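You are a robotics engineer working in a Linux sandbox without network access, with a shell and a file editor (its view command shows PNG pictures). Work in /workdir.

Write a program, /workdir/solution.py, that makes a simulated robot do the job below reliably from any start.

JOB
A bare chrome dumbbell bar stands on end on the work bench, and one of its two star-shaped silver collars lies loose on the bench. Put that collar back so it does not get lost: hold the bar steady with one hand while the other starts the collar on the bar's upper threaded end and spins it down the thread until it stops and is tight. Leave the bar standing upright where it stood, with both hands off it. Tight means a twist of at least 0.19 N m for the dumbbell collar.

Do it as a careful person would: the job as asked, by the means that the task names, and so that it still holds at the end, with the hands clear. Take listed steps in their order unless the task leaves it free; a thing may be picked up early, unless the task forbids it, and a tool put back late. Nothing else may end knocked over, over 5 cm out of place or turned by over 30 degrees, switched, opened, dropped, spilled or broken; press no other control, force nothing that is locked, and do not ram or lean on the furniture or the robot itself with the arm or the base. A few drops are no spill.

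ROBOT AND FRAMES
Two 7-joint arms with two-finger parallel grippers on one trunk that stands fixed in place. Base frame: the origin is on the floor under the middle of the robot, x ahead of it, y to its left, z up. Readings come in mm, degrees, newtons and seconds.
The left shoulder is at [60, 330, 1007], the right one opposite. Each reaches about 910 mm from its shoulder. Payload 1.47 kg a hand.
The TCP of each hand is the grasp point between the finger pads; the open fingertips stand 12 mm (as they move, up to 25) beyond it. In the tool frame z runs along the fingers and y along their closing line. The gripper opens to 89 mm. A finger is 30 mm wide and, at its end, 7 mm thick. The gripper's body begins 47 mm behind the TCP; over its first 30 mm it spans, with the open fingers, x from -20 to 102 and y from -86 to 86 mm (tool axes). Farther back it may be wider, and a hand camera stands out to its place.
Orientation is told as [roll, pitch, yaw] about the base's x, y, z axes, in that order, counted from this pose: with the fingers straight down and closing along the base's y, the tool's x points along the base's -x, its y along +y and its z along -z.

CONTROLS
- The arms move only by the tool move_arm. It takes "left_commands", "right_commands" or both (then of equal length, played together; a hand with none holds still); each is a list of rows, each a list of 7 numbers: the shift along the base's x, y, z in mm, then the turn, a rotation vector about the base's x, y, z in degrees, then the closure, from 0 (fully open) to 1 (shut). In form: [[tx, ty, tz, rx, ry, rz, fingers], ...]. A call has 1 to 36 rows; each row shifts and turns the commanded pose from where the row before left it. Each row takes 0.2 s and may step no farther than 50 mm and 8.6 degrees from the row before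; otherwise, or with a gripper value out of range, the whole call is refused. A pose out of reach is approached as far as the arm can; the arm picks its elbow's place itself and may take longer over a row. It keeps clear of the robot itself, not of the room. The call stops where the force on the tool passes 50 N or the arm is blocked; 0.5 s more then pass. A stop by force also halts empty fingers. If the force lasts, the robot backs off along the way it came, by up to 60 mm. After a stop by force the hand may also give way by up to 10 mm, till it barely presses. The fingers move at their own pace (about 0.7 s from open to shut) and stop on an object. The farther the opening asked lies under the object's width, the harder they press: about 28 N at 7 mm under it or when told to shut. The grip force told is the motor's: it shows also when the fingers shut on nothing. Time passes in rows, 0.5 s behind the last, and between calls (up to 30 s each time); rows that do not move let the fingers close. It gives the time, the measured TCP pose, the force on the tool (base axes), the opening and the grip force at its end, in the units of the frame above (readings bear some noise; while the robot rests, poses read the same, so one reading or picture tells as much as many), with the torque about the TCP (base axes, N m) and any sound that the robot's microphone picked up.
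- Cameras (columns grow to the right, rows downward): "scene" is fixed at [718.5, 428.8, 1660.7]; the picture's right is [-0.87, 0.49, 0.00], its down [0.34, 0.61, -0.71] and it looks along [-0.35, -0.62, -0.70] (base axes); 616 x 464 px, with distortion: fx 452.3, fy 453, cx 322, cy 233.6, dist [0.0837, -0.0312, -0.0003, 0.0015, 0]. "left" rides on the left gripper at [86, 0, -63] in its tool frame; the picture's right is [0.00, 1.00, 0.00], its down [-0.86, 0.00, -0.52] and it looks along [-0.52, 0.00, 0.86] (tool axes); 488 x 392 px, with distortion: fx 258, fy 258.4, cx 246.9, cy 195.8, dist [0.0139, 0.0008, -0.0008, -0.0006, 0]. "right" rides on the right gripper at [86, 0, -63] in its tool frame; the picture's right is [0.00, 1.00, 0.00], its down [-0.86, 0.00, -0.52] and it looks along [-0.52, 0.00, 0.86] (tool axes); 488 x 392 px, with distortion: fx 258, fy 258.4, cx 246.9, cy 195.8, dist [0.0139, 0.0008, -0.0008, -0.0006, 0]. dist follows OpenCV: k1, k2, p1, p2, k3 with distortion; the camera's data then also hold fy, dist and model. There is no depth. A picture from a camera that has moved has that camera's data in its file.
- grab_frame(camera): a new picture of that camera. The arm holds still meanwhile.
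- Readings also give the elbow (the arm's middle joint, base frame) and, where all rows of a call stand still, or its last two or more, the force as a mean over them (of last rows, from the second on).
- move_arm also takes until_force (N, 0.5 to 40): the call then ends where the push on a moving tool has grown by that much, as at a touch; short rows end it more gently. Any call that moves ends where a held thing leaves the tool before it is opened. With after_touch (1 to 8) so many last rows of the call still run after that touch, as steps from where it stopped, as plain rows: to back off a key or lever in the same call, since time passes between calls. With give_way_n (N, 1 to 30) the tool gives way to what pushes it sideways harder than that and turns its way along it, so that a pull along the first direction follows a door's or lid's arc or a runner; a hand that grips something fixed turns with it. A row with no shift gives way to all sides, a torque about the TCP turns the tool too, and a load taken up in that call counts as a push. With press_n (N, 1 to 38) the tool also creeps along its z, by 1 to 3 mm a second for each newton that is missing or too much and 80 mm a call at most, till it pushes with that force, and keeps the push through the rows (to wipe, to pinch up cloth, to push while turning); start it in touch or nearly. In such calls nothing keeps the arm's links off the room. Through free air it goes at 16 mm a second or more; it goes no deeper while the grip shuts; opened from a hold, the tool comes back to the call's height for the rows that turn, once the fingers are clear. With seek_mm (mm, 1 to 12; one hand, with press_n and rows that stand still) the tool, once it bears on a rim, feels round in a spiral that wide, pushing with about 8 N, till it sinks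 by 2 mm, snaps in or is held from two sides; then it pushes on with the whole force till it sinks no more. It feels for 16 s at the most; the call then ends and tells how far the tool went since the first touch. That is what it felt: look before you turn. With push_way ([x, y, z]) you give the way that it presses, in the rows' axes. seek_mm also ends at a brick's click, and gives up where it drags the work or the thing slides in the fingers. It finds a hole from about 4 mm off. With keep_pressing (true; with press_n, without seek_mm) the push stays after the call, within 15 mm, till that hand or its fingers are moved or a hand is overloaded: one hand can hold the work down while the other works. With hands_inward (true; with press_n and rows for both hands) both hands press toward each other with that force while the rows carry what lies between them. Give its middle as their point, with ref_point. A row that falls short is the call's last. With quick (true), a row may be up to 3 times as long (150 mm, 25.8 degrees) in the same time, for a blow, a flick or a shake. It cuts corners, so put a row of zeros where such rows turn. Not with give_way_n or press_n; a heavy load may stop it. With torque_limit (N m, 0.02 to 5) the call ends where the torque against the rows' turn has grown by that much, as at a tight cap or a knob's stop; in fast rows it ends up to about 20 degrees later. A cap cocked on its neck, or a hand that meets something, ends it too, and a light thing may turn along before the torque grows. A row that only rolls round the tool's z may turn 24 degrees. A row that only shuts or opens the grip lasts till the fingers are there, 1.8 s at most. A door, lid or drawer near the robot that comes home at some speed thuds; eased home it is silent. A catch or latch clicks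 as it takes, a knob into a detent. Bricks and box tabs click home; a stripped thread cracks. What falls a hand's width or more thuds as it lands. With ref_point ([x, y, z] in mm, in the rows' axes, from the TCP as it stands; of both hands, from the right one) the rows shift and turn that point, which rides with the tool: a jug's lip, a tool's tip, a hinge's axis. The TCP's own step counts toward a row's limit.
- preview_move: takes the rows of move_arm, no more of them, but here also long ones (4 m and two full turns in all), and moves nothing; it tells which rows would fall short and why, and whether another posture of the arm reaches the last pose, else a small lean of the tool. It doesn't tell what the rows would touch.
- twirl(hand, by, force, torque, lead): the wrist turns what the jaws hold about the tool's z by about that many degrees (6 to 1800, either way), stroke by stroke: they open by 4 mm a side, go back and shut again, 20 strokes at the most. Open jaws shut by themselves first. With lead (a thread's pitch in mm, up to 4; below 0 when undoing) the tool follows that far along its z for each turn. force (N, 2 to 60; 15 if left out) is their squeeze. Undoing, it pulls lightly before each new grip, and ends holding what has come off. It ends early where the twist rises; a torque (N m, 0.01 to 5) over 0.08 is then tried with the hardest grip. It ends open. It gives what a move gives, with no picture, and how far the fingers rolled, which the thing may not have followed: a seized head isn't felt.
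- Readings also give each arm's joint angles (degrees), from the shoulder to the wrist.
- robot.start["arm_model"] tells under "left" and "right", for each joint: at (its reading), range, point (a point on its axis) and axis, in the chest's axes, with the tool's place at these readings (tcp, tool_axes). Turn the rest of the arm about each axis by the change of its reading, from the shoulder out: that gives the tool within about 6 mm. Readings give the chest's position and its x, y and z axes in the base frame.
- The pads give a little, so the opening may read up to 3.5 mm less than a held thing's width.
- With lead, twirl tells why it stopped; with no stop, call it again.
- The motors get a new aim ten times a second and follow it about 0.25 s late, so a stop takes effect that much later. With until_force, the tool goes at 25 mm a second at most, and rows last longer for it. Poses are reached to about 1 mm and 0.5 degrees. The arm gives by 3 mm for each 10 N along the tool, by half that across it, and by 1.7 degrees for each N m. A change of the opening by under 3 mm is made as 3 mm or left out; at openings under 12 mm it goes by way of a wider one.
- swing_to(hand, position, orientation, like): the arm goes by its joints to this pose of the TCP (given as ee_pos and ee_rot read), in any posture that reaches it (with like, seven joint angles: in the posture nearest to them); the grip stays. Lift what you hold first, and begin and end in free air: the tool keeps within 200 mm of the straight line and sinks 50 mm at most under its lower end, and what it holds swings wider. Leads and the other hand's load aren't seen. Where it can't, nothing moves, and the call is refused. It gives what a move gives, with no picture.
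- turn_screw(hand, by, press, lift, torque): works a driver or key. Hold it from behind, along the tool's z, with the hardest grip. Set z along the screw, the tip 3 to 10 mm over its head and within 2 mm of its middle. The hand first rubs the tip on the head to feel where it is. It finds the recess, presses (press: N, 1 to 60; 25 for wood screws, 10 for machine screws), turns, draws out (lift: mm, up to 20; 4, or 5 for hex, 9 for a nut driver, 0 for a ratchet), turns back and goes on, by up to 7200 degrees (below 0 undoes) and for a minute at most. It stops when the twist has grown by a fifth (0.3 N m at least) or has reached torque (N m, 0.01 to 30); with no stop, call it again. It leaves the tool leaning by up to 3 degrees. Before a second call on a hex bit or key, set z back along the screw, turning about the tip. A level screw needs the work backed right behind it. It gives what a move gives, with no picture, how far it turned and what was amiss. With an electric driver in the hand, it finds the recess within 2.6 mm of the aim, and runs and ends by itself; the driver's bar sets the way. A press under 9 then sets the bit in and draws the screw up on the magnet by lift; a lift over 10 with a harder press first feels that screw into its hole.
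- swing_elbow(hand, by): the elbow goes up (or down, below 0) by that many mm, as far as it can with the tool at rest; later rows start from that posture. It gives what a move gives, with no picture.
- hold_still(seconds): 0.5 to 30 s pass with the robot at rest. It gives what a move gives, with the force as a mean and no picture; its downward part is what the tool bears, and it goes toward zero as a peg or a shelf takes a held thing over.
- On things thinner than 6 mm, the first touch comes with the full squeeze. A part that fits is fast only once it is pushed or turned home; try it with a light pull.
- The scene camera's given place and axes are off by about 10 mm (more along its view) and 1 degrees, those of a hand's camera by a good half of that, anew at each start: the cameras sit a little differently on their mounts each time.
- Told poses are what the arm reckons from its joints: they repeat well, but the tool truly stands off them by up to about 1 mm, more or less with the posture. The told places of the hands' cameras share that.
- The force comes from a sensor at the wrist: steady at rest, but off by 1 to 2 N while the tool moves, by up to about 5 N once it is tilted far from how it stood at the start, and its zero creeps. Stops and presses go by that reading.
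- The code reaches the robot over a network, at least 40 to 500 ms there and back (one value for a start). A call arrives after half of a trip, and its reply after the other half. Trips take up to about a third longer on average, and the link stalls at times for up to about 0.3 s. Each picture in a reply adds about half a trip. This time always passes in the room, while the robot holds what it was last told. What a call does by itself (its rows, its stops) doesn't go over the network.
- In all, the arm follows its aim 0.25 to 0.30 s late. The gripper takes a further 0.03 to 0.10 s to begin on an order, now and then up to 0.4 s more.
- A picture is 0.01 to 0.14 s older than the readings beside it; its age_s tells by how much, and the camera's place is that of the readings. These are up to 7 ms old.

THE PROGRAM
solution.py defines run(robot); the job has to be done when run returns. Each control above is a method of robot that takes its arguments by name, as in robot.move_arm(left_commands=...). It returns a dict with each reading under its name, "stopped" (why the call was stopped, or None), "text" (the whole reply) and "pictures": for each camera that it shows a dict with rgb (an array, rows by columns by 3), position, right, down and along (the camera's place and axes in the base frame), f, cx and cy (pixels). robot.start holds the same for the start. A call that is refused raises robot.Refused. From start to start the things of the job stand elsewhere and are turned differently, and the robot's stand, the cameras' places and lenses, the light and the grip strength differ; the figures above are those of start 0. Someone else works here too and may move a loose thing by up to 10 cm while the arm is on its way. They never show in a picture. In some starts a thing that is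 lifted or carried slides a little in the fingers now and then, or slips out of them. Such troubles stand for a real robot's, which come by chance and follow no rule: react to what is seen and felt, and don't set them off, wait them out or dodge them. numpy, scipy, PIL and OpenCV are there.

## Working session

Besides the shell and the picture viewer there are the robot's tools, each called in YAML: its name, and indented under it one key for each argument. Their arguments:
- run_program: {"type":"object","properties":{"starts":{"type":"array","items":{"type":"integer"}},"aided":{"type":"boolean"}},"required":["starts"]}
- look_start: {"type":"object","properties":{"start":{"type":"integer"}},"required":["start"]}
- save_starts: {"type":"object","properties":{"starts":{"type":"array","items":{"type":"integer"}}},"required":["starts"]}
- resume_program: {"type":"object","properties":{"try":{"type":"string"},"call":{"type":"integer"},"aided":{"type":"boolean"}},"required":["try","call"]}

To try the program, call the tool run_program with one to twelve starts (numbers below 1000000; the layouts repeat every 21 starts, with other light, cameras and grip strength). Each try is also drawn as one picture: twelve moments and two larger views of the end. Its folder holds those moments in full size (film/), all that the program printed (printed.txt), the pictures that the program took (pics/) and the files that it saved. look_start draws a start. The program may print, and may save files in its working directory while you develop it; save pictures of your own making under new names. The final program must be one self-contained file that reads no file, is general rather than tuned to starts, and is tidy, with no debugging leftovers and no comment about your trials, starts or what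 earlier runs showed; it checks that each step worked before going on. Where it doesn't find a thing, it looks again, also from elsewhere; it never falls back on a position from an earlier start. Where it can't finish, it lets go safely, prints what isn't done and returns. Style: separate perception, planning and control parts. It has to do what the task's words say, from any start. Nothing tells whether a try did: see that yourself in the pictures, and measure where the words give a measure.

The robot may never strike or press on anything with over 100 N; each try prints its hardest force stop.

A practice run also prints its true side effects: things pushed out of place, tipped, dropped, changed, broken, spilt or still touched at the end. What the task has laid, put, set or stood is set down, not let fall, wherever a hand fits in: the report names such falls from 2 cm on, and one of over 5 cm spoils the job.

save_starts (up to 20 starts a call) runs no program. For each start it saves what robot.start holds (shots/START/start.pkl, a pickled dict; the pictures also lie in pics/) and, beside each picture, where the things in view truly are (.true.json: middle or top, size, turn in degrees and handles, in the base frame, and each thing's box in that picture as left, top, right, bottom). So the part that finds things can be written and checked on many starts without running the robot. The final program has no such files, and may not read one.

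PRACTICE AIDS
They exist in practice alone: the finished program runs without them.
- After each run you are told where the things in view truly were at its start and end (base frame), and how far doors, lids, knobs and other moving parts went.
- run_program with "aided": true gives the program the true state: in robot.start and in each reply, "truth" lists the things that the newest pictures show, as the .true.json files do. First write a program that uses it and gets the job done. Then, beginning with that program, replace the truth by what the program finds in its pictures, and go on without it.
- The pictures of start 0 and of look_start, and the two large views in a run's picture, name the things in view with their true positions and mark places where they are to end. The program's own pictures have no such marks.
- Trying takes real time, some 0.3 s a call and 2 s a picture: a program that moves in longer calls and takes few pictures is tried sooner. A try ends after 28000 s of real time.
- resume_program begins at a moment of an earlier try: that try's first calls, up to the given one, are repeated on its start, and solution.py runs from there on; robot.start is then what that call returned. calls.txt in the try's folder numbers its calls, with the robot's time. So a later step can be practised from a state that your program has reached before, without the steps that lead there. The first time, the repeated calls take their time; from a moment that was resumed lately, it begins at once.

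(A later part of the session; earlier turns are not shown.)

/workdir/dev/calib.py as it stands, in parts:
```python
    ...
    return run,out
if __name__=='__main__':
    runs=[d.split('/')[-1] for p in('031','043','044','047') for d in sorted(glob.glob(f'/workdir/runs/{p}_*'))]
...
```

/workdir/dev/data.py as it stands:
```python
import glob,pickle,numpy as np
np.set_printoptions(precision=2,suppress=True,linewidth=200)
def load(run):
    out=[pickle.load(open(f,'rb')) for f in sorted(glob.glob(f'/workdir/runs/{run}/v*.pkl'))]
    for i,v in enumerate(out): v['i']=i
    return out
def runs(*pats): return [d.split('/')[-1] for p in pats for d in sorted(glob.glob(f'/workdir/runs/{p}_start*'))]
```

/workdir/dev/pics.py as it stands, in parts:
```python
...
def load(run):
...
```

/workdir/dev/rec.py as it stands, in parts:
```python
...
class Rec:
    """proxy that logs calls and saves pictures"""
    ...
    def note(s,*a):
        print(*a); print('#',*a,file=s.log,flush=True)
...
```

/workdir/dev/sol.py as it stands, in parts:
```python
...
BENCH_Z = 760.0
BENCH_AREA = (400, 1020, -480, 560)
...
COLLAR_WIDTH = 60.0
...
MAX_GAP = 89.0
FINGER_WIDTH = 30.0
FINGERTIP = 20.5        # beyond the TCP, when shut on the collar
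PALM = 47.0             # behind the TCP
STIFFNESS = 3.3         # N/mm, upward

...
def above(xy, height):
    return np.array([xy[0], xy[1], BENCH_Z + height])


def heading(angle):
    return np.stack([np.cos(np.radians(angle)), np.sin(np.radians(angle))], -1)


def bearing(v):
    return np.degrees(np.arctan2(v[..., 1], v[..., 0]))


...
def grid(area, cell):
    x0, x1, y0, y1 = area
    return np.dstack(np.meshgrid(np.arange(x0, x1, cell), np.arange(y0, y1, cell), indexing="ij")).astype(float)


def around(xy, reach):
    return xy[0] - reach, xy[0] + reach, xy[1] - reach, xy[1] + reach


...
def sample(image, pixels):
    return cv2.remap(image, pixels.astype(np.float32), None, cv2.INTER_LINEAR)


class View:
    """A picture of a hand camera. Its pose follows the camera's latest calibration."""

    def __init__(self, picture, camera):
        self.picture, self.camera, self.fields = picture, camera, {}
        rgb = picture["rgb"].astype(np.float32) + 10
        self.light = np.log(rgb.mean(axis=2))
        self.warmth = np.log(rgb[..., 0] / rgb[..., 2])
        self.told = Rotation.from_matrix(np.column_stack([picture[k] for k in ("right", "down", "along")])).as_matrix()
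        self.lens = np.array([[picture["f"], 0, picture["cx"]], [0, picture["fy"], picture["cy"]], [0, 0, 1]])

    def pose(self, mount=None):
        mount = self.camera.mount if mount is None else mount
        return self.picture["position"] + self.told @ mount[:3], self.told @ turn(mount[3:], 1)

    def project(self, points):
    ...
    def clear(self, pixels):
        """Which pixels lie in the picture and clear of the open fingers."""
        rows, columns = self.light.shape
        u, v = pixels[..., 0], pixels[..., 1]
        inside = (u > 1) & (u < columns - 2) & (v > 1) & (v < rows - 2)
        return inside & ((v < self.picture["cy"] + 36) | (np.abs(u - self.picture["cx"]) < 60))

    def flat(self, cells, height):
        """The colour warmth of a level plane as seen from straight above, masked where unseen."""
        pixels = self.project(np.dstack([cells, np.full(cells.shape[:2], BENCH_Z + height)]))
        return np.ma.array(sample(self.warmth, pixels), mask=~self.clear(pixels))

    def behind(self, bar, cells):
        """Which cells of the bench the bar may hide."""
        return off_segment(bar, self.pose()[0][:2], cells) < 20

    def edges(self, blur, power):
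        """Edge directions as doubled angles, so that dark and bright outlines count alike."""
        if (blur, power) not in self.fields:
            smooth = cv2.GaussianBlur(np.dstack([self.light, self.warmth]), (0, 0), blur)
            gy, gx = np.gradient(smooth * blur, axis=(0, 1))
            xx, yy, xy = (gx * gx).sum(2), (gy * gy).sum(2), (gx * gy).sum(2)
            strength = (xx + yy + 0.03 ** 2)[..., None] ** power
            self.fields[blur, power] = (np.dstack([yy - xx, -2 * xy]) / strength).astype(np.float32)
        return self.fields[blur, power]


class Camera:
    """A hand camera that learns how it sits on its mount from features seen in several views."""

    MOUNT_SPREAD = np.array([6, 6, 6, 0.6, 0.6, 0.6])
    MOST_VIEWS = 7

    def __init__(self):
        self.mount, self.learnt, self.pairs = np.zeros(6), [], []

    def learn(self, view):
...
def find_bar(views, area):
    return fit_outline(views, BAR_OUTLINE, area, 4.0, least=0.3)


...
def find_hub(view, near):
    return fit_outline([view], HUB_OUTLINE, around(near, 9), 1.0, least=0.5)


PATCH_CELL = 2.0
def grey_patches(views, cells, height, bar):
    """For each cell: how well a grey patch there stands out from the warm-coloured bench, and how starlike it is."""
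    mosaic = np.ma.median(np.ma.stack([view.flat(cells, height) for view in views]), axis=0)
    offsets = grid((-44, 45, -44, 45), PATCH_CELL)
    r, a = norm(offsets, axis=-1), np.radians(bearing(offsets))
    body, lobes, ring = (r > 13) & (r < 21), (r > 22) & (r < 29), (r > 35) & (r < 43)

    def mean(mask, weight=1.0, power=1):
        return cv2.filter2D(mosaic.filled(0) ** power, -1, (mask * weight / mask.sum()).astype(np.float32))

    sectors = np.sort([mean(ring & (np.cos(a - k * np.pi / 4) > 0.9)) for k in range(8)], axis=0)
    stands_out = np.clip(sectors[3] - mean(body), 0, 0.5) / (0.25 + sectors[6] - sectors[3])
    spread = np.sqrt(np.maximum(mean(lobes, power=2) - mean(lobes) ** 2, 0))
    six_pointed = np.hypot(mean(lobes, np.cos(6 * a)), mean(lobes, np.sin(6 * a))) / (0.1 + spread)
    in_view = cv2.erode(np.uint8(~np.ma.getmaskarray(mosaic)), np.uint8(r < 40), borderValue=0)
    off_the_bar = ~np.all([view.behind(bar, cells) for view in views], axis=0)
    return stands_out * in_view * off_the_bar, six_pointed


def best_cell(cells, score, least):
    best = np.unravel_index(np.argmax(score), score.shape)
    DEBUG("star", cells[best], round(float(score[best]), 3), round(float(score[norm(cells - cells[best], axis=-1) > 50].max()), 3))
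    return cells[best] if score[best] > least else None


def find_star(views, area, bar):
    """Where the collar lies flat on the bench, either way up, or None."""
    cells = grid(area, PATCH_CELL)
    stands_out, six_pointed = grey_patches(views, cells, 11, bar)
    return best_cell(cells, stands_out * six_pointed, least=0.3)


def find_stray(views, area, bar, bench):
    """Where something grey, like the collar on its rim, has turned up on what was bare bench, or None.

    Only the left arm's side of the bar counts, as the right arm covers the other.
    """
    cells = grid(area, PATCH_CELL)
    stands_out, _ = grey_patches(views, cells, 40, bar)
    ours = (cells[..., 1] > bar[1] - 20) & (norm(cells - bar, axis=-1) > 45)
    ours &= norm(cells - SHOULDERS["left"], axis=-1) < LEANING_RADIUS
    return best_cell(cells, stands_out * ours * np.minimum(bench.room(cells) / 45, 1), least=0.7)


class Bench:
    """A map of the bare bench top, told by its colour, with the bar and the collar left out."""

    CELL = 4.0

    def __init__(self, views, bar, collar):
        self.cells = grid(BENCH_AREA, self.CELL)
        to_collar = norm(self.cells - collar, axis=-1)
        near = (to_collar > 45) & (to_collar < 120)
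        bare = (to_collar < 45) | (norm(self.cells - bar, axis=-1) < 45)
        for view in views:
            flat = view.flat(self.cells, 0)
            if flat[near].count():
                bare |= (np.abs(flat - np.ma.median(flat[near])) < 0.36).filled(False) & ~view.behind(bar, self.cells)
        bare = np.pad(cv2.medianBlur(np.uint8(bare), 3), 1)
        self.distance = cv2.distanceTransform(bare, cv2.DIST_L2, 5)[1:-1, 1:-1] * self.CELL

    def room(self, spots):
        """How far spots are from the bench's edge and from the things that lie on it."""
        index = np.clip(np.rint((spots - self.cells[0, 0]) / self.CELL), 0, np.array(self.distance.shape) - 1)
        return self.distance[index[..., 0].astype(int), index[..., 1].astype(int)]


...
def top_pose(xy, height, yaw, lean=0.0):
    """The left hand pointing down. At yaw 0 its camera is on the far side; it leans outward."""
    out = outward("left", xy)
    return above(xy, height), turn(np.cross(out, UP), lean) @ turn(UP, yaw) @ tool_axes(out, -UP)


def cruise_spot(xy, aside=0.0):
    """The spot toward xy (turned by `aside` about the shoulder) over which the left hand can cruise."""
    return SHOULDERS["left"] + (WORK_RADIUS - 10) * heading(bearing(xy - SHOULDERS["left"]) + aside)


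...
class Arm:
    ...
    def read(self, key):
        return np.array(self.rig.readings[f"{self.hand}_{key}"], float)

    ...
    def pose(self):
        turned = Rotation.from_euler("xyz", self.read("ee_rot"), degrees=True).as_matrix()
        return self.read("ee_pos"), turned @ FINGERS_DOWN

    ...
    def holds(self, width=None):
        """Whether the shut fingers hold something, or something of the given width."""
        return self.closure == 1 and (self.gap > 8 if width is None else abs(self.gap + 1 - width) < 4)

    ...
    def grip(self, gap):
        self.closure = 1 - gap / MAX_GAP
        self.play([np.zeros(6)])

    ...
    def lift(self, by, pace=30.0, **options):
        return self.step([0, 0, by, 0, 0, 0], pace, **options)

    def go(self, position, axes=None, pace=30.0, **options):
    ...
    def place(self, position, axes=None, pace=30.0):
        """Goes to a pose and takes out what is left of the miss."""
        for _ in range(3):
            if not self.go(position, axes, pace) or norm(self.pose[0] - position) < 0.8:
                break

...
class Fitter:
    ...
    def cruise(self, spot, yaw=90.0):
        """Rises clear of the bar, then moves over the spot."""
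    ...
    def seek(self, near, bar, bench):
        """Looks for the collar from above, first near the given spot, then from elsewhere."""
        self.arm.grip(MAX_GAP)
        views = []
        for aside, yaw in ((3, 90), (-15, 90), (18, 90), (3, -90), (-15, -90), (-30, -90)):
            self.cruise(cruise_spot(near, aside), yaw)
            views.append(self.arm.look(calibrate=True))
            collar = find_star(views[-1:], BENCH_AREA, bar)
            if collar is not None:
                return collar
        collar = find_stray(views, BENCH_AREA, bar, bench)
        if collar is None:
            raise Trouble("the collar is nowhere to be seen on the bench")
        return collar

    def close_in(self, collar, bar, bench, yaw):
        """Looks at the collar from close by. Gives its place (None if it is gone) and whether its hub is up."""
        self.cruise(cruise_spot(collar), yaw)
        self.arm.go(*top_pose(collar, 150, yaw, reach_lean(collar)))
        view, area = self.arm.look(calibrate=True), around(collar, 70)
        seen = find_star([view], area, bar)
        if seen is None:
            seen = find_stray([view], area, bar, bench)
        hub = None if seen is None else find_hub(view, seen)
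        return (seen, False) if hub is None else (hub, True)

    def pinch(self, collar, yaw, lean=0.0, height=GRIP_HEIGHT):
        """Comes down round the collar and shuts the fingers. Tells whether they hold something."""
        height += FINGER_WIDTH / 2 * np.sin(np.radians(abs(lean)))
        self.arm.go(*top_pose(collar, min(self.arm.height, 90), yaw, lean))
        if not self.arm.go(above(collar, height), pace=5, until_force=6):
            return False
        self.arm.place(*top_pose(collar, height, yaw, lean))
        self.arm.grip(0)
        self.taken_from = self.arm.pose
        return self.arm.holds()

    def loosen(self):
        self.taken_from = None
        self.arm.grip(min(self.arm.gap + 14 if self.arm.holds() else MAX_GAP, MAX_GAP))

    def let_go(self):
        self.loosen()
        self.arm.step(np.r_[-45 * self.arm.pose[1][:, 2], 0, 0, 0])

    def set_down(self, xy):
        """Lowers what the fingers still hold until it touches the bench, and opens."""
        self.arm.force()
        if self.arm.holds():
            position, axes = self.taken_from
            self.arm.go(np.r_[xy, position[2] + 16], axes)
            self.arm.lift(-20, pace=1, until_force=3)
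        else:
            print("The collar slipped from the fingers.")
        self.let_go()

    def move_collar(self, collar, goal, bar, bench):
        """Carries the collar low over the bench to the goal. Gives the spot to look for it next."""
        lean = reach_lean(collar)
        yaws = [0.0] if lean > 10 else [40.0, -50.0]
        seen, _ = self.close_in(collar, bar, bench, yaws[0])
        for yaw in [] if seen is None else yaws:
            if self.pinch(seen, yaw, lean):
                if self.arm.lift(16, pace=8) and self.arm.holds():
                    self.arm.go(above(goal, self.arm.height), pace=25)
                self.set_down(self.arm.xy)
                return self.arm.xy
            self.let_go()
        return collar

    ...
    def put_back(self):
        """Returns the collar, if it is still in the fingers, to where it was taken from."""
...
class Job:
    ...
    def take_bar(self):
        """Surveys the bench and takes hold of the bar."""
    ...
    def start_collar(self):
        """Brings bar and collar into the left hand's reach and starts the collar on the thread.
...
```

View /workdir/dev/m.png

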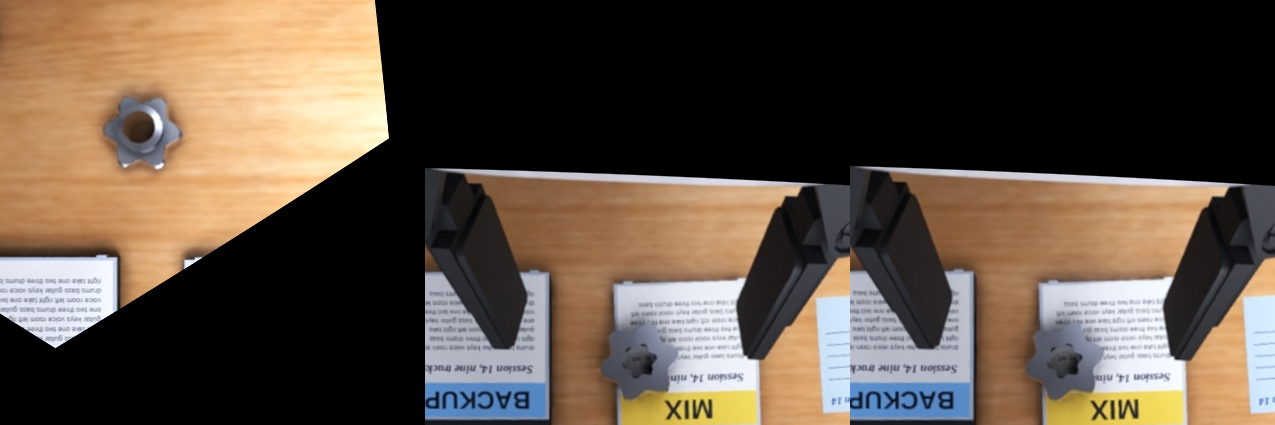

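```bash
cd /workdir/dev; cat > star.py <<'EOF'
import sol,pics,data,glob,pickle,os
from sol import *
def edge_field(image, blur, power=1.0):
    gy, gx = np.gradient(cv2.GaussianBlur(image, (0, 0), blur) * blur, axis=(0, 1))
    xx, yy, xy = (gx * gx).sum(2), (gy * gy).sum(2), (gx * gy).sum(2)
    return (np.dstack([yy - xx, -2 * xy]) / (xx + yy + 0.03 ** 2)[..., None] ** power).astype(np.float32)
def score(view,cells,cell,height,blur,sub,R=26.5,A=3.5):
    px=view.project(np.dstack([cells, np.full(cells.shape[:2], BENCH_Z + height)]))
    seen=edge_field(sample(np.dstack([view.light,view.warmth]),px),blur)*view.clear(px)[...,None]
    off=grid((-36,37,-36,37),cell); r,a=norm(off,axis=-1),np.radians(bearing(off))
    M=np.array([edge_field(np.dstack([np.clip((R+A*np.cos(6*a+t)-r)/cell+.5,0,1)]*2),blur,0.5) for t in np.radians(np.arange(0,360,45))])
    M=M-sub*M.mean(0); M/=norm(M[0],axis=2).sum()
    return np.max([sum(cv2.filter2D(seen[...,i],-1,m[...,i]) for i in(0,1)) for m in M],axis=0)
def collect():
    S=[]
    for run in data.runs('030','035','036','037'):
        C=Camera()
        for d in data.load(run):
            if d['cam']!='left': continue
            v=View(d['pic'],C); C.learn(v); z=v.pose()[0][2]-BENCH_Z; c=d['truth'].get('collar')
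            if c and d['i']>7 and c['centre'][2]<775 and (200<z<260 or 475<z<495):
                S.append((run,d['i'],d['pic'],C.mount.copy(),np.array(c['centre'][:2]),np.array(d['truth']['bar']['centre'][:2]),c['tilt']))
    C=Camera()
    for n,cam,p in pics.load('047_start1007'):
        if cam=='left' and n<190:
            C.learn(View(p,C))
            if n>=144: S.append(('1007',n,p,C.mount.copy(),np.array([850.,302]),np.array([570.,100]),180))
    pickle.dump(S,open('star.pkl','wb'))
if __name__=='__main__':
    if not os.path.exists('star.pkl'): collect()
    S=pickle.load(open('star.pkl','rb')); print(len(S))
    V=[]
    for s in S:
        C=Camera(); C.mount=s[3]; V.append(View(s[2],C))
    for cell,h,blur,sub in((2,20,.6,0),(2,20,.6,1),(2,20,.6,.5),(2,20,.9,1),(1.5,20,.8,1),(2,16,.6,1)):
        cells=grid(BENCH_AREA,cell); out=[]
        for s,v in zip(S,V):
            sc=score(v,cells,cell,h,blur,sub)*~v.behind(s[5],cells)
            d=norm(cells-s[4],axis=-1); out.append((v.pose()[0][2]>1100,s[0]=='1007',sc[d<16].max(),sc[d>45].max()))
        o=np.array(out); far,odd=o[:,0]>0,o[:,1]>0
        print(cell,h,blur,sub)
        for nm,m in(('far',far&~odd),('close',~far&~odd),('far1007',far&odd),('close1007',~far&odd)):
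            print('   ',nm,m.sum(),'true',np.percentile(o[m,2],[0,5,25,50]),'false',np.percentile(o[m,3],[50,95,100]))
EOF
time timeout 570 python star.py
```

```text
211
2 20 0.6 0
    far 100 true [0.68 0.7  0.76 0.78] false [0.32 0.36 0.43]
    close 100 true [0.73 0.74 0.78 0.8 ] false [0.26 0.31 0.33]
    far1007 6 true [0.49 0.49 0.49 0.5 ] false [0.32 0.33 0.33]
    close1007 5 true [0.47 0.47 0.47 0.48] false [0.35 0.36 0.36]
2 20 0.6 1
    far 100 true [0.45 0.48 0.52 0.54] false [0.21 0.25 0.27]
    close 100 true [0.46 0.49 0.51 0.53] false [0.15 0.17 0.19]
    far1007 6 true [0.36 0.36 0.36 0.37] false [0.24 0.24 0.24]
    close1007 5 true [0.34 0.34 0.35 0.35] false [0.21 0.21 0.21]
2 20 0.6 0.5
    far 100 true [0.58 0.61 0.65 0.68] false [0.24 0.28 0.32]
    close 100 true [0.6  0.63 0.66 0.68] false [0.2  0.24 0.25]
    far1007 6 true [0.44 0.44 0.44 0.44] false [0.27 0.28 0.28]
    close1007 5 true [0.41 0.41 0.42 0.43] false [0.25 0.25 0.25]
2 20 0.9 1
    far 100 true [0.48 0.51 0.55 0.57] false [0.24 0.28 0.31]
    close 100 true [0.48 0.52 0.54 0.55] false [0.16 0.19 0.24]
    far1007 6 true [0.38 0.38 0.39 0.39] false [0.27 0.27 0.27]
    close1007 5 true [0.39 0.39 0.39 0.39] false [0.24 0.24 0.24]
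1.5 20 0.8 1
    far 100 true [0.45 0.48 0.52 0.54] false [0.21 0.25 0.27]
    close 100 true [0.47 0.49 0.51 0.53] false [0.16 0.18 0.2 ]
    far1007 6 true [0.37 0.37 0.37 0.38] false [0.24 0.24 0.25]
    close1007 5 true [0.36 0.36 0.36 0.37] false [0.2 0.2 0.2]
2 16 0.6 1
    far 100 true [0.45 0.48 0.52 0.54] false [0.21 0.25 0.26]
    close 100 true [0.47 0.49 0.52 0.54] false [0.15 0.17 0.21]
    far1007 6 true [0.36 0.36 0.36 0.36] false [0.24 0.26 0.26]
    close1007 5 true [0.32 0.32 0.32 0.33] false [0.18 0.2  0.2 ]
real	4m17.870s
user	4m35.325s
sys	0m8.913s
```

```bash
cd /workdir/dev; python - <<'EOF'
s=open('sol.py').read()
def rep(a,b):
    global s
    assert s.count(a)==1,(s.count(a),a)
    s=s.replace(a,b)
rep('''class View:
''','''def edge_field(image, blur, power=1.0):
    """Edge directions as doubled angles, so that dark and bright outlines count alike."""
    gy, gx = np.gradient(cv2.GaussianBlur(image, (0, 0), blur) * blur, axis=(0, 1))
    xx, yy, xy = (gx * gx).sum(2), (gy * gy).sum(2), (gx * gy).sum(2)
    return (np.dstack([yy - xx, -2 * xy]) / (xx + yy + 0.03 ** 2)[..., None] ** power).astype(np.float32)


class View:
''')
rep('''        self.light = np.log(rgb.mean(axis=2))
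        self.warmth = np.log(rgb[..., 0] / rgb[..., 2])
''','''        self.image = np.log(np.dstack([rgb.mean(axis=2), rgb[..., 0] / rgb[..., 2]]))   # light and warmth
''')
rep('rows, columns = self.light.shape','rows, columns = self.image.shape[:2]')
a=s.index('    def flat(self, cells, height):'); b=s.index('    def behind(self')
s=s[:a]+'''    def flat(self, cells, height):
        """A level plane as seen from straight above, and which of its cells are in sight."""
        pixels = self.project(np.dstack([cells, np.full(cells.shape[:2], BENCH_Z + height)]))
        return sample(self.image, pixels), self.clear(pixels)

    def warmth(self, cells, height):
        image, in_sight = self.flat(cells, height)
        return np.ma.array(image[..., 1], mask=~in_sight)

'''+s[b:]
a=s.index('    def edges(self, blur, power):'); b=s.index('class Camera:')
s=s[:a]+'''    def edges(self, blur, power):
        if (blur, power) not in self.fields:
            self.fields[blur, power] = edge_field(self.image, blur, power)
        return self.fields[blur, power]


'''+s[b:]
rep('[view.flat(cells, height) for view in views]','[view.warmth(cells, height) for view in views]')
rep('''            flat = view.flat(self.cells, 0)
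''','''            flat = view.warmth(self.cells, 0)
''')
rep('''def find_stray(views, area, bar, bench):
''','''def find_star_outline(views, area, bar):
    """Where edges follow the collar's six lobes, whatever it lies on, or None."""
    cells, offsets = grid(area, PATCH_CELL), grid((-36, 37, -36, 37), PATCH_CELL)
    r, a = norm(offsets, axis=-1), np.radians(bearing(offsets))
    stars = [np.clip((COLLAR_WIDTH / 2 - 7 * np.sin(3 * (a - twist)) ** 2 - r) / PATCH_CELL + 0.5, 0, 1)
             for twist in np.radians(np.arange(0, 60, 7.5))]
    models = np.array([edge_field(np.dstack([star, star]), 0.6, power=0.5) for star in stars])
    models -= models.mean(axis=0)       # so that round things do not count
    models /= norm(models[0], axis=-1).sum()
    score = np.zeros(cells.shape[:2])
    for view in views:
        image, in_sight = view.flat(cells, 20)
        edges, off_the_bar = edge_field(image, 0.6) * in_sight[..., None], ~view.behind(bar, cells)
        for model in models:
            match = sum(cv2.filter2D(edges[..., i], -1, model[..., i]) for i in (0, 1))
            score = np.maximum(score, match * off_the_bar)
    return best_cell(cells, score, least=0.28)


def find_stray(views, area, bar, bench):
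''')
rep('''class Bench:
''','''def find_fallen(views, area, bar, bench):
    """Where the collar has come to rest otherwise than flat on the bare bench, or None."""
    collar = find_star_outline(views, area, bar)
    return find_stray(views, area, bar, bench) if collar is None else collar


class Bench:
''')
rep('collar = find_stray(views, BENCH_AREA, bar, bench)','collar = find_fallen(views, BENCH_AREA, bar, bench)')
rep('seen = find_stray([view], area, bar, bench)','seen = find_fallen([view], area, bar, bench)')
rep('''FINGERTIP = 20.5        # beyond the TCP, when shut on the collar
''','''FINGERTIP = 20.5        # beyond the TCP, when shut on the collar
OPEN_FINGERTIP = 12.0   # likewise, when open
''')
rep('''        self.arm.place(*top_pose(collar, height, yaw, lean))
        self.arm.grip(0)
        self.taken_from = self.arm.pose
        return self.arm.holds()
''','''        self.arm.place(*top_pose(collar, height, yaw, lean))
        return self.shut()

    def pinch_by_feel(self, collar, yaw, lean):
        """Pinches a collar that may lie on top of something. The open fingers feel for that first."""
        self.arm.go(*top_pose(collar, min(self.arm.height, 90), yaw, lean))
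        self.arm.go(above(collar, OPEN_FINGERTIP - 2), pace=1.5, until_force=3)
        self.arm.lift(self.GRIP_HEIGHT - OPEN_FINGERTIP + 1)
        return self.shut()

    def shut(self):
        self.arm.grip(0)
        self.taken_from = self.arm.pose
        return self.arm.holds()
''')
rep('''            self.arm.lift(-20, pace=1, until_force=3)
''','''            self.arm.go(above(xy, self.GRIP_HEIGHT - 4), pace=1, until_force=3)
''')
rep('''            if self.pinch(seen, yaw, lean):
''','''            if (self.pinch if bench.room(seen) > 55 else self.pinch_by_feel)(seen, yaw, lean):
''')
open('sol.py','w').write(s)
EOF
grep -n 'light\b\|\.warmth' sol.py; grep -n grab_frame ../runs/047_start1007/calls.txt | sed -n 15,19p
cat > res2.py <<'EOF'
"""rebuild a Job from the pictures of an unaided run"""
import pickle, numpy as np, sol, pics
def make_job(rb, run, home):
    st=pickle.load(open('/workdir/runs/045_start221/start.pkl','rb'))
    rb.start=dict(rb.start); rb.start['arm_model']=st['arm_model']; rb.start.setdefault('chest position',st['chest position'])
    job=sol.Job(rb); D=pics.load(run)[:12]
    C={'left':job.fitter.arm.camera,'right':job.holder.arm.camera}
    V=[sol.View(p,C[c]) for n,c,p in D]
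    for i,v in enumerate(V):
        if i!=7: v.camera.learn(v)
    bar=sol.find_bar(V[:6],sol.BENCH_AREA); job.collar=sol.find_star(V[:6],sol.BENCH_AREA,bar)
    job.bench=sol.Bench(V[:6],bar,job.collar); job.home=np.array(home,float); job.holder.at_bar=True; job.holder.arm.closure=1.0
    return job
EOF
cat > ../solution.py <<'EOF'
import sys
sys.path.insert(0,'/workdir/dev')
import sol, numpy as np
from sol import *
from rec import Rec
from res2 import make_job
def run(robot):
    rb=Rec(robot)
    sol.DEBUG=lambda *a: print('#',*a,file=rb.log,flush=True)
    job=make_job(rb,'047_start1007',(570,-36))
    job.collar=np.array([690.,330]); job.take_bar=lambda:None
    sol.Job=lambda r: job
    sol.run(rb)
EOF
python - <<'EOF'
import sys,time; sys.path.insert(0,'/workdir/dev')
import sol,pickle
from sol import *
sol.DEBUG=lambda *a: print('   #',*a)
S=pickle.load(open('/workdir/dev/star.pkl','rb'))
for s in S[:2]+S[-3:]:
    C=Camera(); C.mount=s[3]; t=time.time(); print(s[4],find_star_outline([View(s[2],C)],BENCH_AREA,s[5]),round(time.time()-t,2))
EOF
```

```text
116:        self.image = np.log(np.dstack([rgb.mean(axis=2), rgb[..., 0] / rgb[..., 2]]))   # light and warmth
276:    mosaic = np.ma.median(np.ma.stack([view.warmth(cells, height) for view in views]), axis=0)
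354:            flat = view.warmth(self.cells, 0)
986:        """Sets the held collar on the tip and turns it until a light pull shows that it has caught."""
91:91 158.3 s grab_frame
97:97 169.2 s grab_frame
118:118 201.8 s grab_frame
121:121 208.4 s grab_frame
126:126 217.1 s grab_frame
   # star [718. 104.] 0.544 0.161
[720. 100.] [718. 104.] 0.16
   # star [726. 102.] 0.541 0.137
[720. 100.] [726. 102.] 0.16
   # star [852. 298.] 0.362 0.24
[850. 302.] [852. 298.] 0.16
   # star [848. 302.] 0.355 0.207
[850. 302.] [848. 302.] 0.16
   # star [852. 298.] 0.368 0.244
[850. 302.] [852. 298.] 0.15
```

resume_program:
  try: "047_start1007"
  call: 117
  aided: true

```text
start 1007: the program ran to its end; ended at 1020 s after 418 calls; force stops 0; side effects: none; picture: runs/048_start1007/film.png
truly, at the start (base frame, mm): lower dumbbell middle [570.0, -36.0, 940.0], turned 116.0 degrees
truly, at the end (base frame, mm): lower dumbbell middle [569.0, -36.0, 940.0], turned 123.0 degrees; dumbbell collar middle [569.0, -36.0, 1050.0], turned -116.0 degrees; dumbbell collar middle [569.0, -36.0, 830.0], turned 123.0 degrees; duster middle [894.0, -285.0, 761.0], its own corners [[783.0, -405.0, 761.0], [999.0, -399.0, 763.0], [996.0, -181.0, 764.0], [781.0, -185.0, 762.0]], 100% lying open
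truly, parts that move: backup disc case lid turns from 0 (shut) to 170 (open) degrees: -0 at the start, -0 to -0 on the way, -0 at the end; mix disc case lid turns from 0 (shut) to 170 (open) degrees: -0 at the start, -0 to -0 on the way, -0 at the end; kitchen scale tare button slides from 0 (shut) to 2 (open) mm: -0 at the start, -0 to -0 on the way, -0 at the end
The collar slipped from the fingers.
The collar went 78 mm down the thread and holds against 0.29 N m.
The bar stands 3 mm from where it stood.
```

```bash
cd /workdir/runs; sed -e 's/q=\[.*//' -e 's/T=\[[^]]*\]//' 048_start1007/log.txt | grep -v ' r p=' | head -44 | cut -c1-165; cd ../dev; python sm.py 048 | cut -c1-250
```

```text
# fit 124 [570.5 -35.7] 0.54
# star [668. 100.] 0.503 0.068
1 move_ 3  t=211.5 l p=[619.3, 359.5, 1179.5] F=[-0.3, -0.3, 0.1]  gap=88.8 g=0.2 
     truth [('bar', [584.0, 108.0, 940.0], 118.0, 0), ('collar', [848.0, 302.0, 779.0], -106.0, 180)]
2 move_ 1  t=212.4 l p=[619.3, 359.5, 1180.8] F=[0.0, -0.2, -0.1]  gap=88.8 g=0.1 
3 move_ 1  t=213.4 l p=[619.2, 359.6, 1180.5] F=[-0.14, -0.28, -0.03]  gap=88.8 g=0.1 
4 move_ 1  t=214.3 l p=[619.0, 359.7, 1179.3] F=[-0.1, -0.2, 0.1]  gap=88.8 g=0.0 
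5 grab left v00 
# star [858. 294.] 0.353 0.131
# spots [858. 294.] [584.8 107.1] [584.8 107.1] [659.18 298.6 ] 80.0 103.937996
6 move_ 12  t=217.8 l p=[619.6, 303.9, 1181.2] F=[-0.4, 0.1, 0.3]  gap=88.8 g=0.1 
7 move_ 13  t=221.3 l p=[856.9, 294.3, 908.8] F=[-0.3, 0.6, -0.2]  gap=88.8 g=0.2 
8 grab left v01 
# star [846. 298.] 0.231 0.016
# star [846. 302.] 0.346 0.157
# fit 64 [850.7 300.7] 0.28
9 move_ 3  t=223.1 l p=[845.9, 301.2, 850.1] F=[-0.4, 0.4, -0.3]  gap=88.8 g=0.0 
10 move_ 36 {'until_force': 3} t=231.0 l p=[846.2, 301.8, 795.9] F=[-0.2, 0.3, 0.3]  gap=88.8 g=0.1 
11 move_ 18 {'until_force': 3} t=233.5 l p=[846.8, 301.5, 787.7] F=[-0.6, 0.1, 0.7]  gap=88.8 g=0.0 
    STOPPED stopped in row 9 (left hand): the force on the tool changed by as much as was asked; the c
12 move_ 1  t=234.4 l p=[845.7, 302.0, 798.2] F=[-0.4, 0.3, -0.4]  gap=88.8 g=0.0 
13 move_ 1  t=236.2 l p=[845.9, 301.9, 798.7] F=[-0.44, 0.16, -0.17]  gap=59.9 g=27.2 
14 move_ 2  t=237.3 l p=[845.9, 301.0, 813.8] F=[-0.2, 0.5, -1.4]  gap=59.9 g=28.2 
     truth [('bar', [584.0, 108.0, 940.0], 118.0, 0), ('collar', [848.0, 301.0, 795.0], -106.0, 180)]
15 move_ 8  t=239.6 l p=[659.0, 298.6, 814.9] F=[-0.8, 0.4, -1.5]  gap=59.9 g=28.0 
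     truth [('bar', [584.0, 108.0, 940.0], 118.0, 0), ('collar', [661.0, 298.0, 796.0], -106.0, 180)]
16 hold_ 0 {'seconds': 0.5} t=240.8 l p=[659.7, 298.7, 814.7] F=[-0.43, 0.33, -1.4]  gap=59.9 g=28.1 
     truth [('bar', [584.0, 108.0, 940.0], 118.0, 0), ('collar', [662.0, 299.0, 796.0], -106.0, 180)]
17 move_ 1  t=241.6 l p=[659.6, 298.7, 814.8] F=[-0.4, 0.3, -1.4]  gap=59.9 g=28.1 
18 move_ 36 {'until_force': 3} t=248.2 l p=[659.2, 299.2, 788.2] F=[-1.0, 0.5, 0.7]  gap=59.9 g=28.2 
    STOPPED stopped in row 30 (left hand): the force on the tool changed by as much as was asked; the 
     truth [('bar', [584.0, 108.0, 940.0], 118.0, 0), ('collar', [661.0, 299.0, 769.0], -106.0, 180)]
19 move_ 1  t=249.3 l p=[659.2, 299.2, 788.2] F=[-0.61, 0.33, 0.4]  gap=74.0 g=0.1 
     truth [('bar', [584.0, 108.0, 940.0], 118.0, 0), ('collar', [661.0, 299.0, 769.0], -105.0, 180)]
20 move_ 2  t=250.6 l p=[639.8, 299.6, 828.8] F=[-0.5, 0.3, 0.0]  gap=74.0 g=0.0 
21 move_ 1  t=251.7 l p=[639.8, 299.8, 828.6] F=[-0.41, 0.28, 0.01]  gap=88.8 g=0.0 
22 move_ 1  t=252.6 l p=[639.9, 299.7, 830.8] F=[-0.2, 0.4, -0.3]  gap=88.8 g=0.1 
23 move_ 12  t=255.8 l p=[619.5, 301.1, 1179.7] F=[-0.1, 0.0, -0.4]  gap=88.8 g=0.0 
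24 move_ 12  t=259.1 l p=[619.6, 329.6, 1179.7] F=[-0.1, -0.3, -0.1]  gap=88.8 g=0.1 
25 grab left v02 
# star [662. 298.] 0.578 0.167
# spots [662. 298.] [584.8 107.1] [602.1  153.86] [662. 298.] 100.0 104.7876
     truth [('bar', [583.0, 107.0, 940.0], 118.0, 0), ('collar', [661.0, 299.0, 769.0], -105.0, 180)]
     truth [('bar', [584.0, 108.0, 940.0], 118.0, 0), ('collar', [661.0, 299.0, 769.0], -105.0, 180)]
048_start1007 rounds 6 slides 4 tilt 1 zmax 940 load 10.7-13.4 drag 1.6 J3 -54..27 | tip slip@53>48mm/180 slip@53>54mm/180 slip@42>18mm/180 tip pull10 .12 .25 .29 .29 .29
```

```bash
cd /workdir; cat > solution.py <<'EOF'
import sys
sys.path.insert(0,'/workdir/dev')
import sol, numpy as np
from sol import *
from rec import Rec
def run(robot):
    rb=Rec(robot)
    sol.DEBUG=lambda *a: print('#',*a,file=rb.log,flush=True)
    job=Job(rb); job.take_bar(); f=job.fitter; job.ATTEMPTS=8
    def fake(tip):
        f.put_back(); return True
    f.start_thread=fake; f.measure_tip=lambda bar: bar
    T=lambda: (rb.truth['collar']['centre'],rb.truth['collar']['tilt'])
    job.start_collar()
    for goal in ((775,340),(745,340),(830,250),(800,490),(830,160),(785,225)):
        c=np.array(T()[0][:2]); goal=np.array(goal,float)
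        f.arm.grip(MAX_GAP); f.arm.go(*top_pose(c,90,0,20))
        if f.pinch(c,0,20):
            f.arm.lift(16,pace=8); f.arm.go(above(goal,f.arm.height),pace=25); f.set_down(goal)
        f.arm.grip(MAX_GAP); f.cruise(cruise_spot(goal,3))
        n=rb.n; rb.note('PUT',goal,T())
        job.collar=c
        try: job.start_collar(); rb.note('  recovered',rb.n-n,'calls',T())
        except Trouble as e:
            rb.note('  FAILED',e,T()); break
EOF
```

```text
(no output)
```

run_program:
  starts: [209]
  aided: true

```text
start 209: the program ran to its end; ended at 1380 s after 776 calls; force stops 0; side effects: dumbbell low is still touched; picture: runs/049_start209/film.png
truly, at the start (base frame, mm): lower dumbbell middle [570.0, -36.0, 940.0], turned 116.0 degrees
truly, at the end (base frame, mm): lower dumbbell middle [601.0, 43.0, 940.0], turned 112.0 degrees; dumbbell collar middle [830.0, 160.0, 779.0], turned -19.0 degrees; backup disc case lid middle [839.0, 146.0, 770.0], turned to -0.0 degrees (shut 0.0, open 170.0); backup disc middle [837.0, 146.0, 765.0], turned -85.0 degrees; backup disc case middle [846.0, 146.0, 764.0], turned -85.0 degrees; ink pad middle [1015.0, 130.0, 768.0], turned -90.0 degrees; mix disc case lid middle [833.0, 340.0, 770.0], turned to -0.0 degrees (shut 0.0, open 170.0); mix disc middle [831.0, 340.0, 765.0], turned -90.0 degrees; mix disc case middle [839.0, 340.0, 764.0], turned -90.0 degrees; kitchen scale tare button middle [1004.0, 295.0, 779.0], slid to -0.0 (shut 0.0, open 2.0); rubber stamp middle [1000.0, 0.0, 799.0], turned -90.0 degrees; kitchen scale middle [1090.0, 350.0, 769.0], turned -90.0 degrees; track sheet middle [831.0, 540.0, 760.0], turned -85.0 degrees
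truly, parts that move: backup disc case lid turns from 0 (shut) to 170 (open) degrees: -0 at the start, -0 to -0 on the way, -0 at the end; mix disc case lid turns from 0 (shut) to 170 (open) degrees: -0 at the start, -0 to -0 on the way, -0 at the end; kitchen scale tare button slides from 0 (shut) to 2 (open) mm: -0 at the start, -0 to -0 on the way, -0 at the end; desk fan speed dial turns from 0 (shut) to 120 (open) degrees: 0 at the start, 0 to 0 on the way, 0 at the end
The collar slipped from the fingers.
PUT [775. 340.] ([776.0, 340.0, 779.0], 0)
  recovered 57 calls ([663.0, 344.0, 769.0], 0)
PUT [745. 340.] ([744.0, 340.0, 775.0], 11)
The collar slipped from the fingers.
  recovered 64 calls ([660.0, 340.0, 769.0], 0)
PUT [830. 250.] ([831.0, 250.0, 779.0], 0)
The collar slipped from the fingers.
The collar slipped from the fingers.
The collar slipped from the fingers.
  recovered 156 calls ([660.0, 322.0, 769.0], 0)
PUT [800. 490.] ([800.0, 490.0, 769.0], 0)
The collar slipped from the fingers.
The collar slipped from the fingers.
The collar slipped from the fingers.
  recovered 110 calls ([661.0, 361.0, 769.0], 0)
PUT [830. 160.] ([830.0, 160.0, 779.0], 0)
  FAILED the collar could not be started on the thread ([830.0, 160.0, 779.0], 0)
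```

```bash
cd /workdir/runs; n=$(grep -n 'PUT \[830. 160' 049_start209/log.txt | cut -d: -f1); tail -n +$n 049_start209/log.txt | sed -e 's/q=\[.*//' -e 's/T=\[[^]]*\]//' | grep -E '^#|grab|STOP' | head -24 | cut -c1-150; echo; n=$(grep -n 'PUT \[830. 250' 049_start209/log.txt | cut -d: -f1); tail -n +$n 049_start209/log.txt | sed -e 's/q=\[.*//' -e 's/T=\[[^]]*\]//' | grep -v ' r p=' | grep -A14 -m1 "until_force': 3" | cut -c1-150
```

```text
# PUT [830. 160.] ([830.0, 160.0, 779.0], 0)
599 grab left v59 
# star [914. 378.] 0.21 0.208
601 grab left v60 
# star [882. 148.] 0.142 0.102
603 grab left v61 
# star [916. 400.] 0.164 0.164
606 grab left v62 
# star [914. 364.] 0.24 0.107
608 grab left v63 
# star [880. 156.] 0.134 0.115
610 grab left v64 
# star [882. 148.] 0.126 0.103
# star [832. 158.] 0.359 0.268
# spots [832. 158.] [605.4 152.3] [605.4 152.3] [659.9 319.5] 100.0 112.0
    STOPPED stopped in row 12 (right hand): the force on the tool changed by as much as was asked; the
# felt [ 1.  -0.4 13.9]
# felt [ 0.9 -0.3 14.8]
# felt [ 0.8 -0.5 13.9]
643 grab left v65 
# star [862. 170.] 0.034 0.015
# star [886. 184.] 0.218 0.199
# star [762.  88.] 0.0 0.0
648 grab left v66 

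334 move_ 36 {'until_force': 3} t=592.0 l p=[827.9, 250.0, 796.4] F=[0.2, 0.3, -0.8]  gap=88.8 g=0.0 
335 move_ 18 {'until_force': 3} t=594.6 l p=[828.0, 250.0, 787.5] F=[0.2, 0.1, 0.0]  gap=88.8 g=0.0 
    STOPPED stopped in row 9 (left hand): the force on the tool changed by as much as was asked; the c
336 move_ 1  t=595.5 l p=[827.2, 250.1, 797.6] F=[0.1, 0.3, -1.1]  gap=88.8 g=0.1 
337 move_ 1  t=597.4 l p=[827.3, 250.2, 798.2] F=[0.17, 0.17, -0.63]  gap=59.5 g=20.8 
338 move_ 2  t=598.5 l p=[828.2, 249.8, 814.4] F=[0.2, 0.3, -1.8]  gap=59.5 g=20.7 
     truth [('bar', [599.0, 102.0, 940.0], 115.0, 0), ('collar', [831.0, 250.0, 796.0], 2.0, 0)]
339 move_ 8  t=600.5 l p=[689.1, 305.9, 814.1] F=[0.1, -0.1, -0.5]  gap=0.0 g=17.1 
    STOPPED stopped in row 7 (left hand): the held thing left the tool; the commanded pose is now the 
     truth [('bar', [599.0, 102.0, 940.0], 115.0, 0), ('collar', [754.0, 282.0, 776.0], 0.0, 14)]
340 hold_ 0 {'seconds': 0.5} t=601.6 l p=[689.1, 306.1, 814.2] F=[0.21, 0.18, -0.51]  gap=0.0 g=17.4 
     truth [('bar', [598.0, 102.0, 940.0], 115.0, 0), ('collar', [754.0, 282.0, 776.0], 0.0, 14)]
341 move_ 1  t=603.2 l p=[689.1, 306.0, 814.2] F=[0.18, 0.22, -0.46]  gap=88.8 g=0.1 
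342 move_ 2  t=604.4 l p=[674.0, 306.8, 856.4] F=[-0.1, 0.3, -0.2]  gap=88.8 g=0.1 
343 move_ 1  t=605.4 l p=[674.1, 306.9, 856.4] F=[-0.14, 0.35, -0.23]  gap=88.8 g=0.0 
```

```bash
cd /workdir/dev; python - <<'EOF'
import data,cv2,numpy as np
D=data.load('049_start209')
ims=[D[i]['pic']['rgb'] for i in(60,65)]
cv2.imwrite('m.png',np.hstack(ims)[...,::-1])
EOF
cd ../runs; n=$(grep -n 'PUT \[830. 250' 049_start209/log.txt | cut -d: -f1); m=$(grep -n 'PUT \[800. 490' 049_start209/log.txt | cut -d: -f1); sed -n "$n,${m}p" 049_start209/log.txt | sed -e 's/q=\[.*//' -e 's/T=\[[^]]*\]//' | awk '/^[0-9]+ /{k=$1} k>343' | grep -E '^# spots|STOP|grab|gap=[1-7]' | grep -v ' r p=' | head -24 | cut -c1-130
```

```text
347 grab left v36 
# spots [756. 280.] [599.  104.4] [602.1 153.9] [659.9 319.5] 100.0 112.0
350 grab left v37 
    STOPPED stopped in row 17 (left hand): the force on the tool changed by as much as was asked; the 
355 move_ 1  t=635.8 l p=[748.0, 279.9, 784.3] F=[-0.31, 0.47, 0.75]  gap=61.1 g=21.2 
356 move_ 2  t=636.9 l p=[748.6, 280.6, 799.6] F=[0.1, 0.2, -1.7]  gap=61.1 g=21.5 
    STOPPED stopped in row 4 (left hand): the held thing left the tool; the commanded pose is now the 
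365 grab left v38 
# spots [696. 318.] [599.1 104.4] [602.1 153.9] [659.9 319.5] 100.0 112.0
368 grab left v39 
372 move_ 1  t=663.9 l p=[694.6, 317.2, 782.3] F=[0.11, 0.58, -0.33]  gap=60.0 g=20.6 
373 move_ 2  t=665.0 l p=[695.3, 317.1, 799.9] F=[-0.3, -1.3, 3.1]  gap=56.0 g=6.1 
    STOPPED stopped in row 1 (left hand): the held thing left the tool; the commanded pose is now the 
382 grab left v40 
# spots [704. 300.] [599.1 104.4] [602.1 153.9] [659.9 319.5] 100.0 112.0
385 grab left v41 
391 move_ 1  t=692.5 l p=[704.1, 298.2, 781.9] F=[0.02, 0.23, -0.3]  gap=60.0 g=21.2 
392 move_ 2  t=693.6 l p=[703.9, 298.4, 798.1] F=[0.1, 0.3, -1.9]  gap=60.0 g=20.5 
393 move_ 2  t=694.7 l p=[660.4, 319.0, 798.8] F=[0.1, 0.7, -0.3]  gap=60.0 g=0.0 
394 hold_ 0 {'seconds': 0.5} t=695.9 l p=[662.3, 318.3, 803.8] F=[0.11, -0.24, 3.69]  gap=21.1 g=5.7 
    STOPPED stopped in row 1 (left hand): the held thing left the tool; the commanded pose is now the 
    STOPPED stopped in row 4 (left hand): the force on the tool changed by as much as was asked; the c
403 grab left v42 
# spots [660. 322.] [599.1 104.4] [602.1 153.9] [660. 322.] 100.0 112.0
```

View /workdir/dev/m.png

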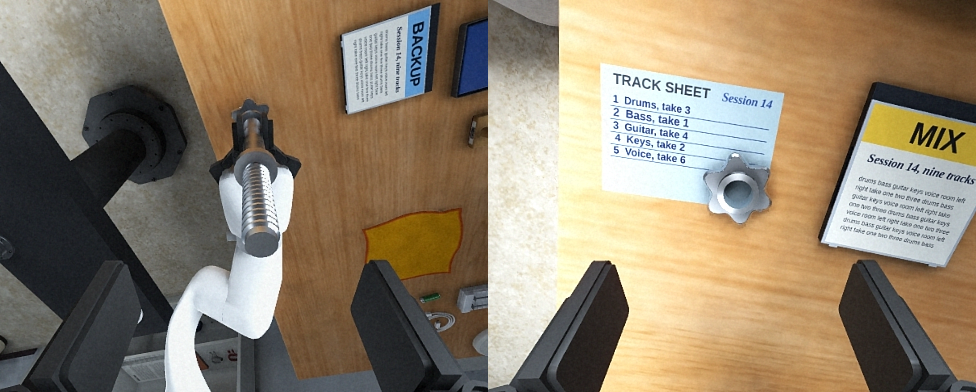

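```bash
cd /workdir/dev; sed -i "s|sorted(glob.glob(f'/workdir/runs/{run}/v\*.pkl'))|sorted(glob.glob(f'/workdir/runs/{run}/v*.pkl'),key=lambda f:(len(f),f))|" data.py; python - <<'EOF'
import data,cv2,numpy as np
D=data.load('049_start209')
ims=[D[i]['pic']['rgb'] for i in(35,60,65)]
cv2.imwrite('m.png',np.hstack(ims)[...,::-1])
EOF
```

```text
(no output)
```

View /workdir/dev/m.png

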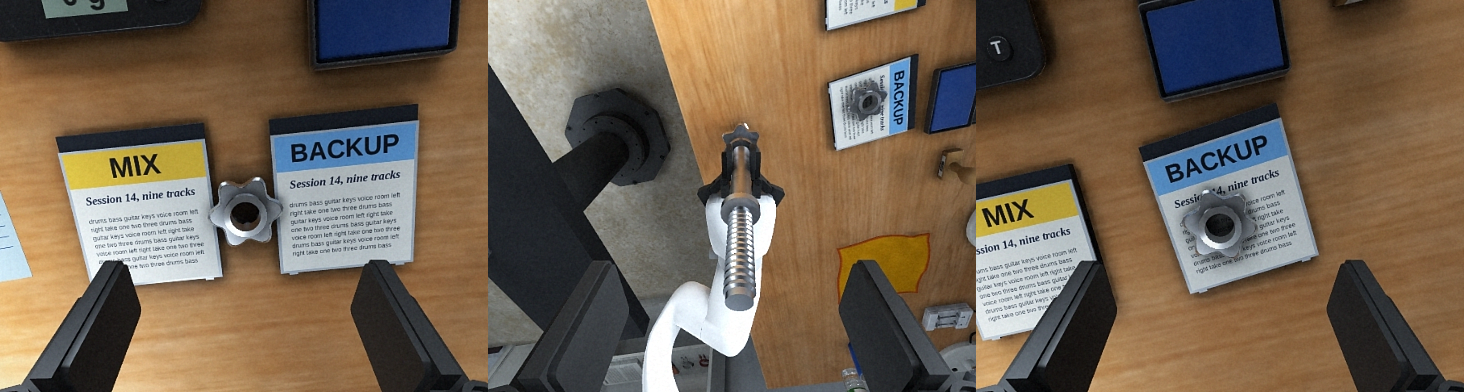

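```bash
cd /workdir/dev; python - <<'EOF'
import data,sol,pickle
from sol import *
D=data.load('049_start209'); C=Camera(); rng=np.random.default_rng(0)
last=[]
sol.DEBUG=lambda *a: last.append(a)
F=[]
for d in D:
    if d['cam']!='left': continue
    v=View(d['pic'],C); C.learn(v); z=v.pose()[0][2]-BENCH_Z; c=d['truth'].get('collar')
    if d['i']>7 and z<300 and d['i']<75:
        t=np.array(c['centre'][:2]); find_hub(v,t+[2,-2]); a=last[-1]
        find_star_outline([v],around(t,70),np.array([600,100.])); b=last[-1]
        if c['centre'][2]>770 or t[0]>750: print(d['i'],c['centre'],c['tilt'],'hub',a[2]-t,a[3],'outline',b[1]-t,b[2])
        for k in range(8):
            find_hub(v,t+rng.uniform(55,100)*heading(rng.uniform(0,360))); F.append(last[-1][3])
print('false',len(F),np.percentile(F,[50,90,99,100]))
EOF
```

```text
20 [776.0, 340.0, 779.0] 0 hub [-2.8 -2. ] 0.58 outline [0. 0.] 0.399
24 [744.0, 340.0, 775.0] 11 hub [-4.  -2.7] 0.83 outline [4. 2.] 0.382
35 [831.0, 250.0, 779.0] 0 hub [-3.6 -0.3] 0.76 outline [0. 0.] 0.368
37 [754.0, 282.0, 776.0] 14 hub [-5.5 -2.9] 0.82 outline [4. 0.] 0.399
50 [800.0, 490.0, 769.0] 0 hub [ 0.6 -1.1] 0.7 outline [4. 0.] 0.401
52 [784.0, 469.0, 769.0] 0 hub [ 0.2 -0.8] 0.85 outline [2. 2.] 0.446
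54 [788.0, 466.0, 769.0] 0 hub [ 0.6 -0.4] 0.82 outline [2. 4.] 0.459
56 [770.0, 449.0, 769.0] 0 hub [-0.4 -1.1] 0.79 outline [2. 2.] 0.467
65 [830.0, 160.0, 779.0] 0 hub [-2.2  0.4] 0.77 outline [0. 0.] 0.199
72 [830.0, 160.0, 779.0] 0 hub [-2.2  0.1] 0.77 outline [36.  0.] 0.19
false 160 [0.11 0.24 0.39 0.41]
```

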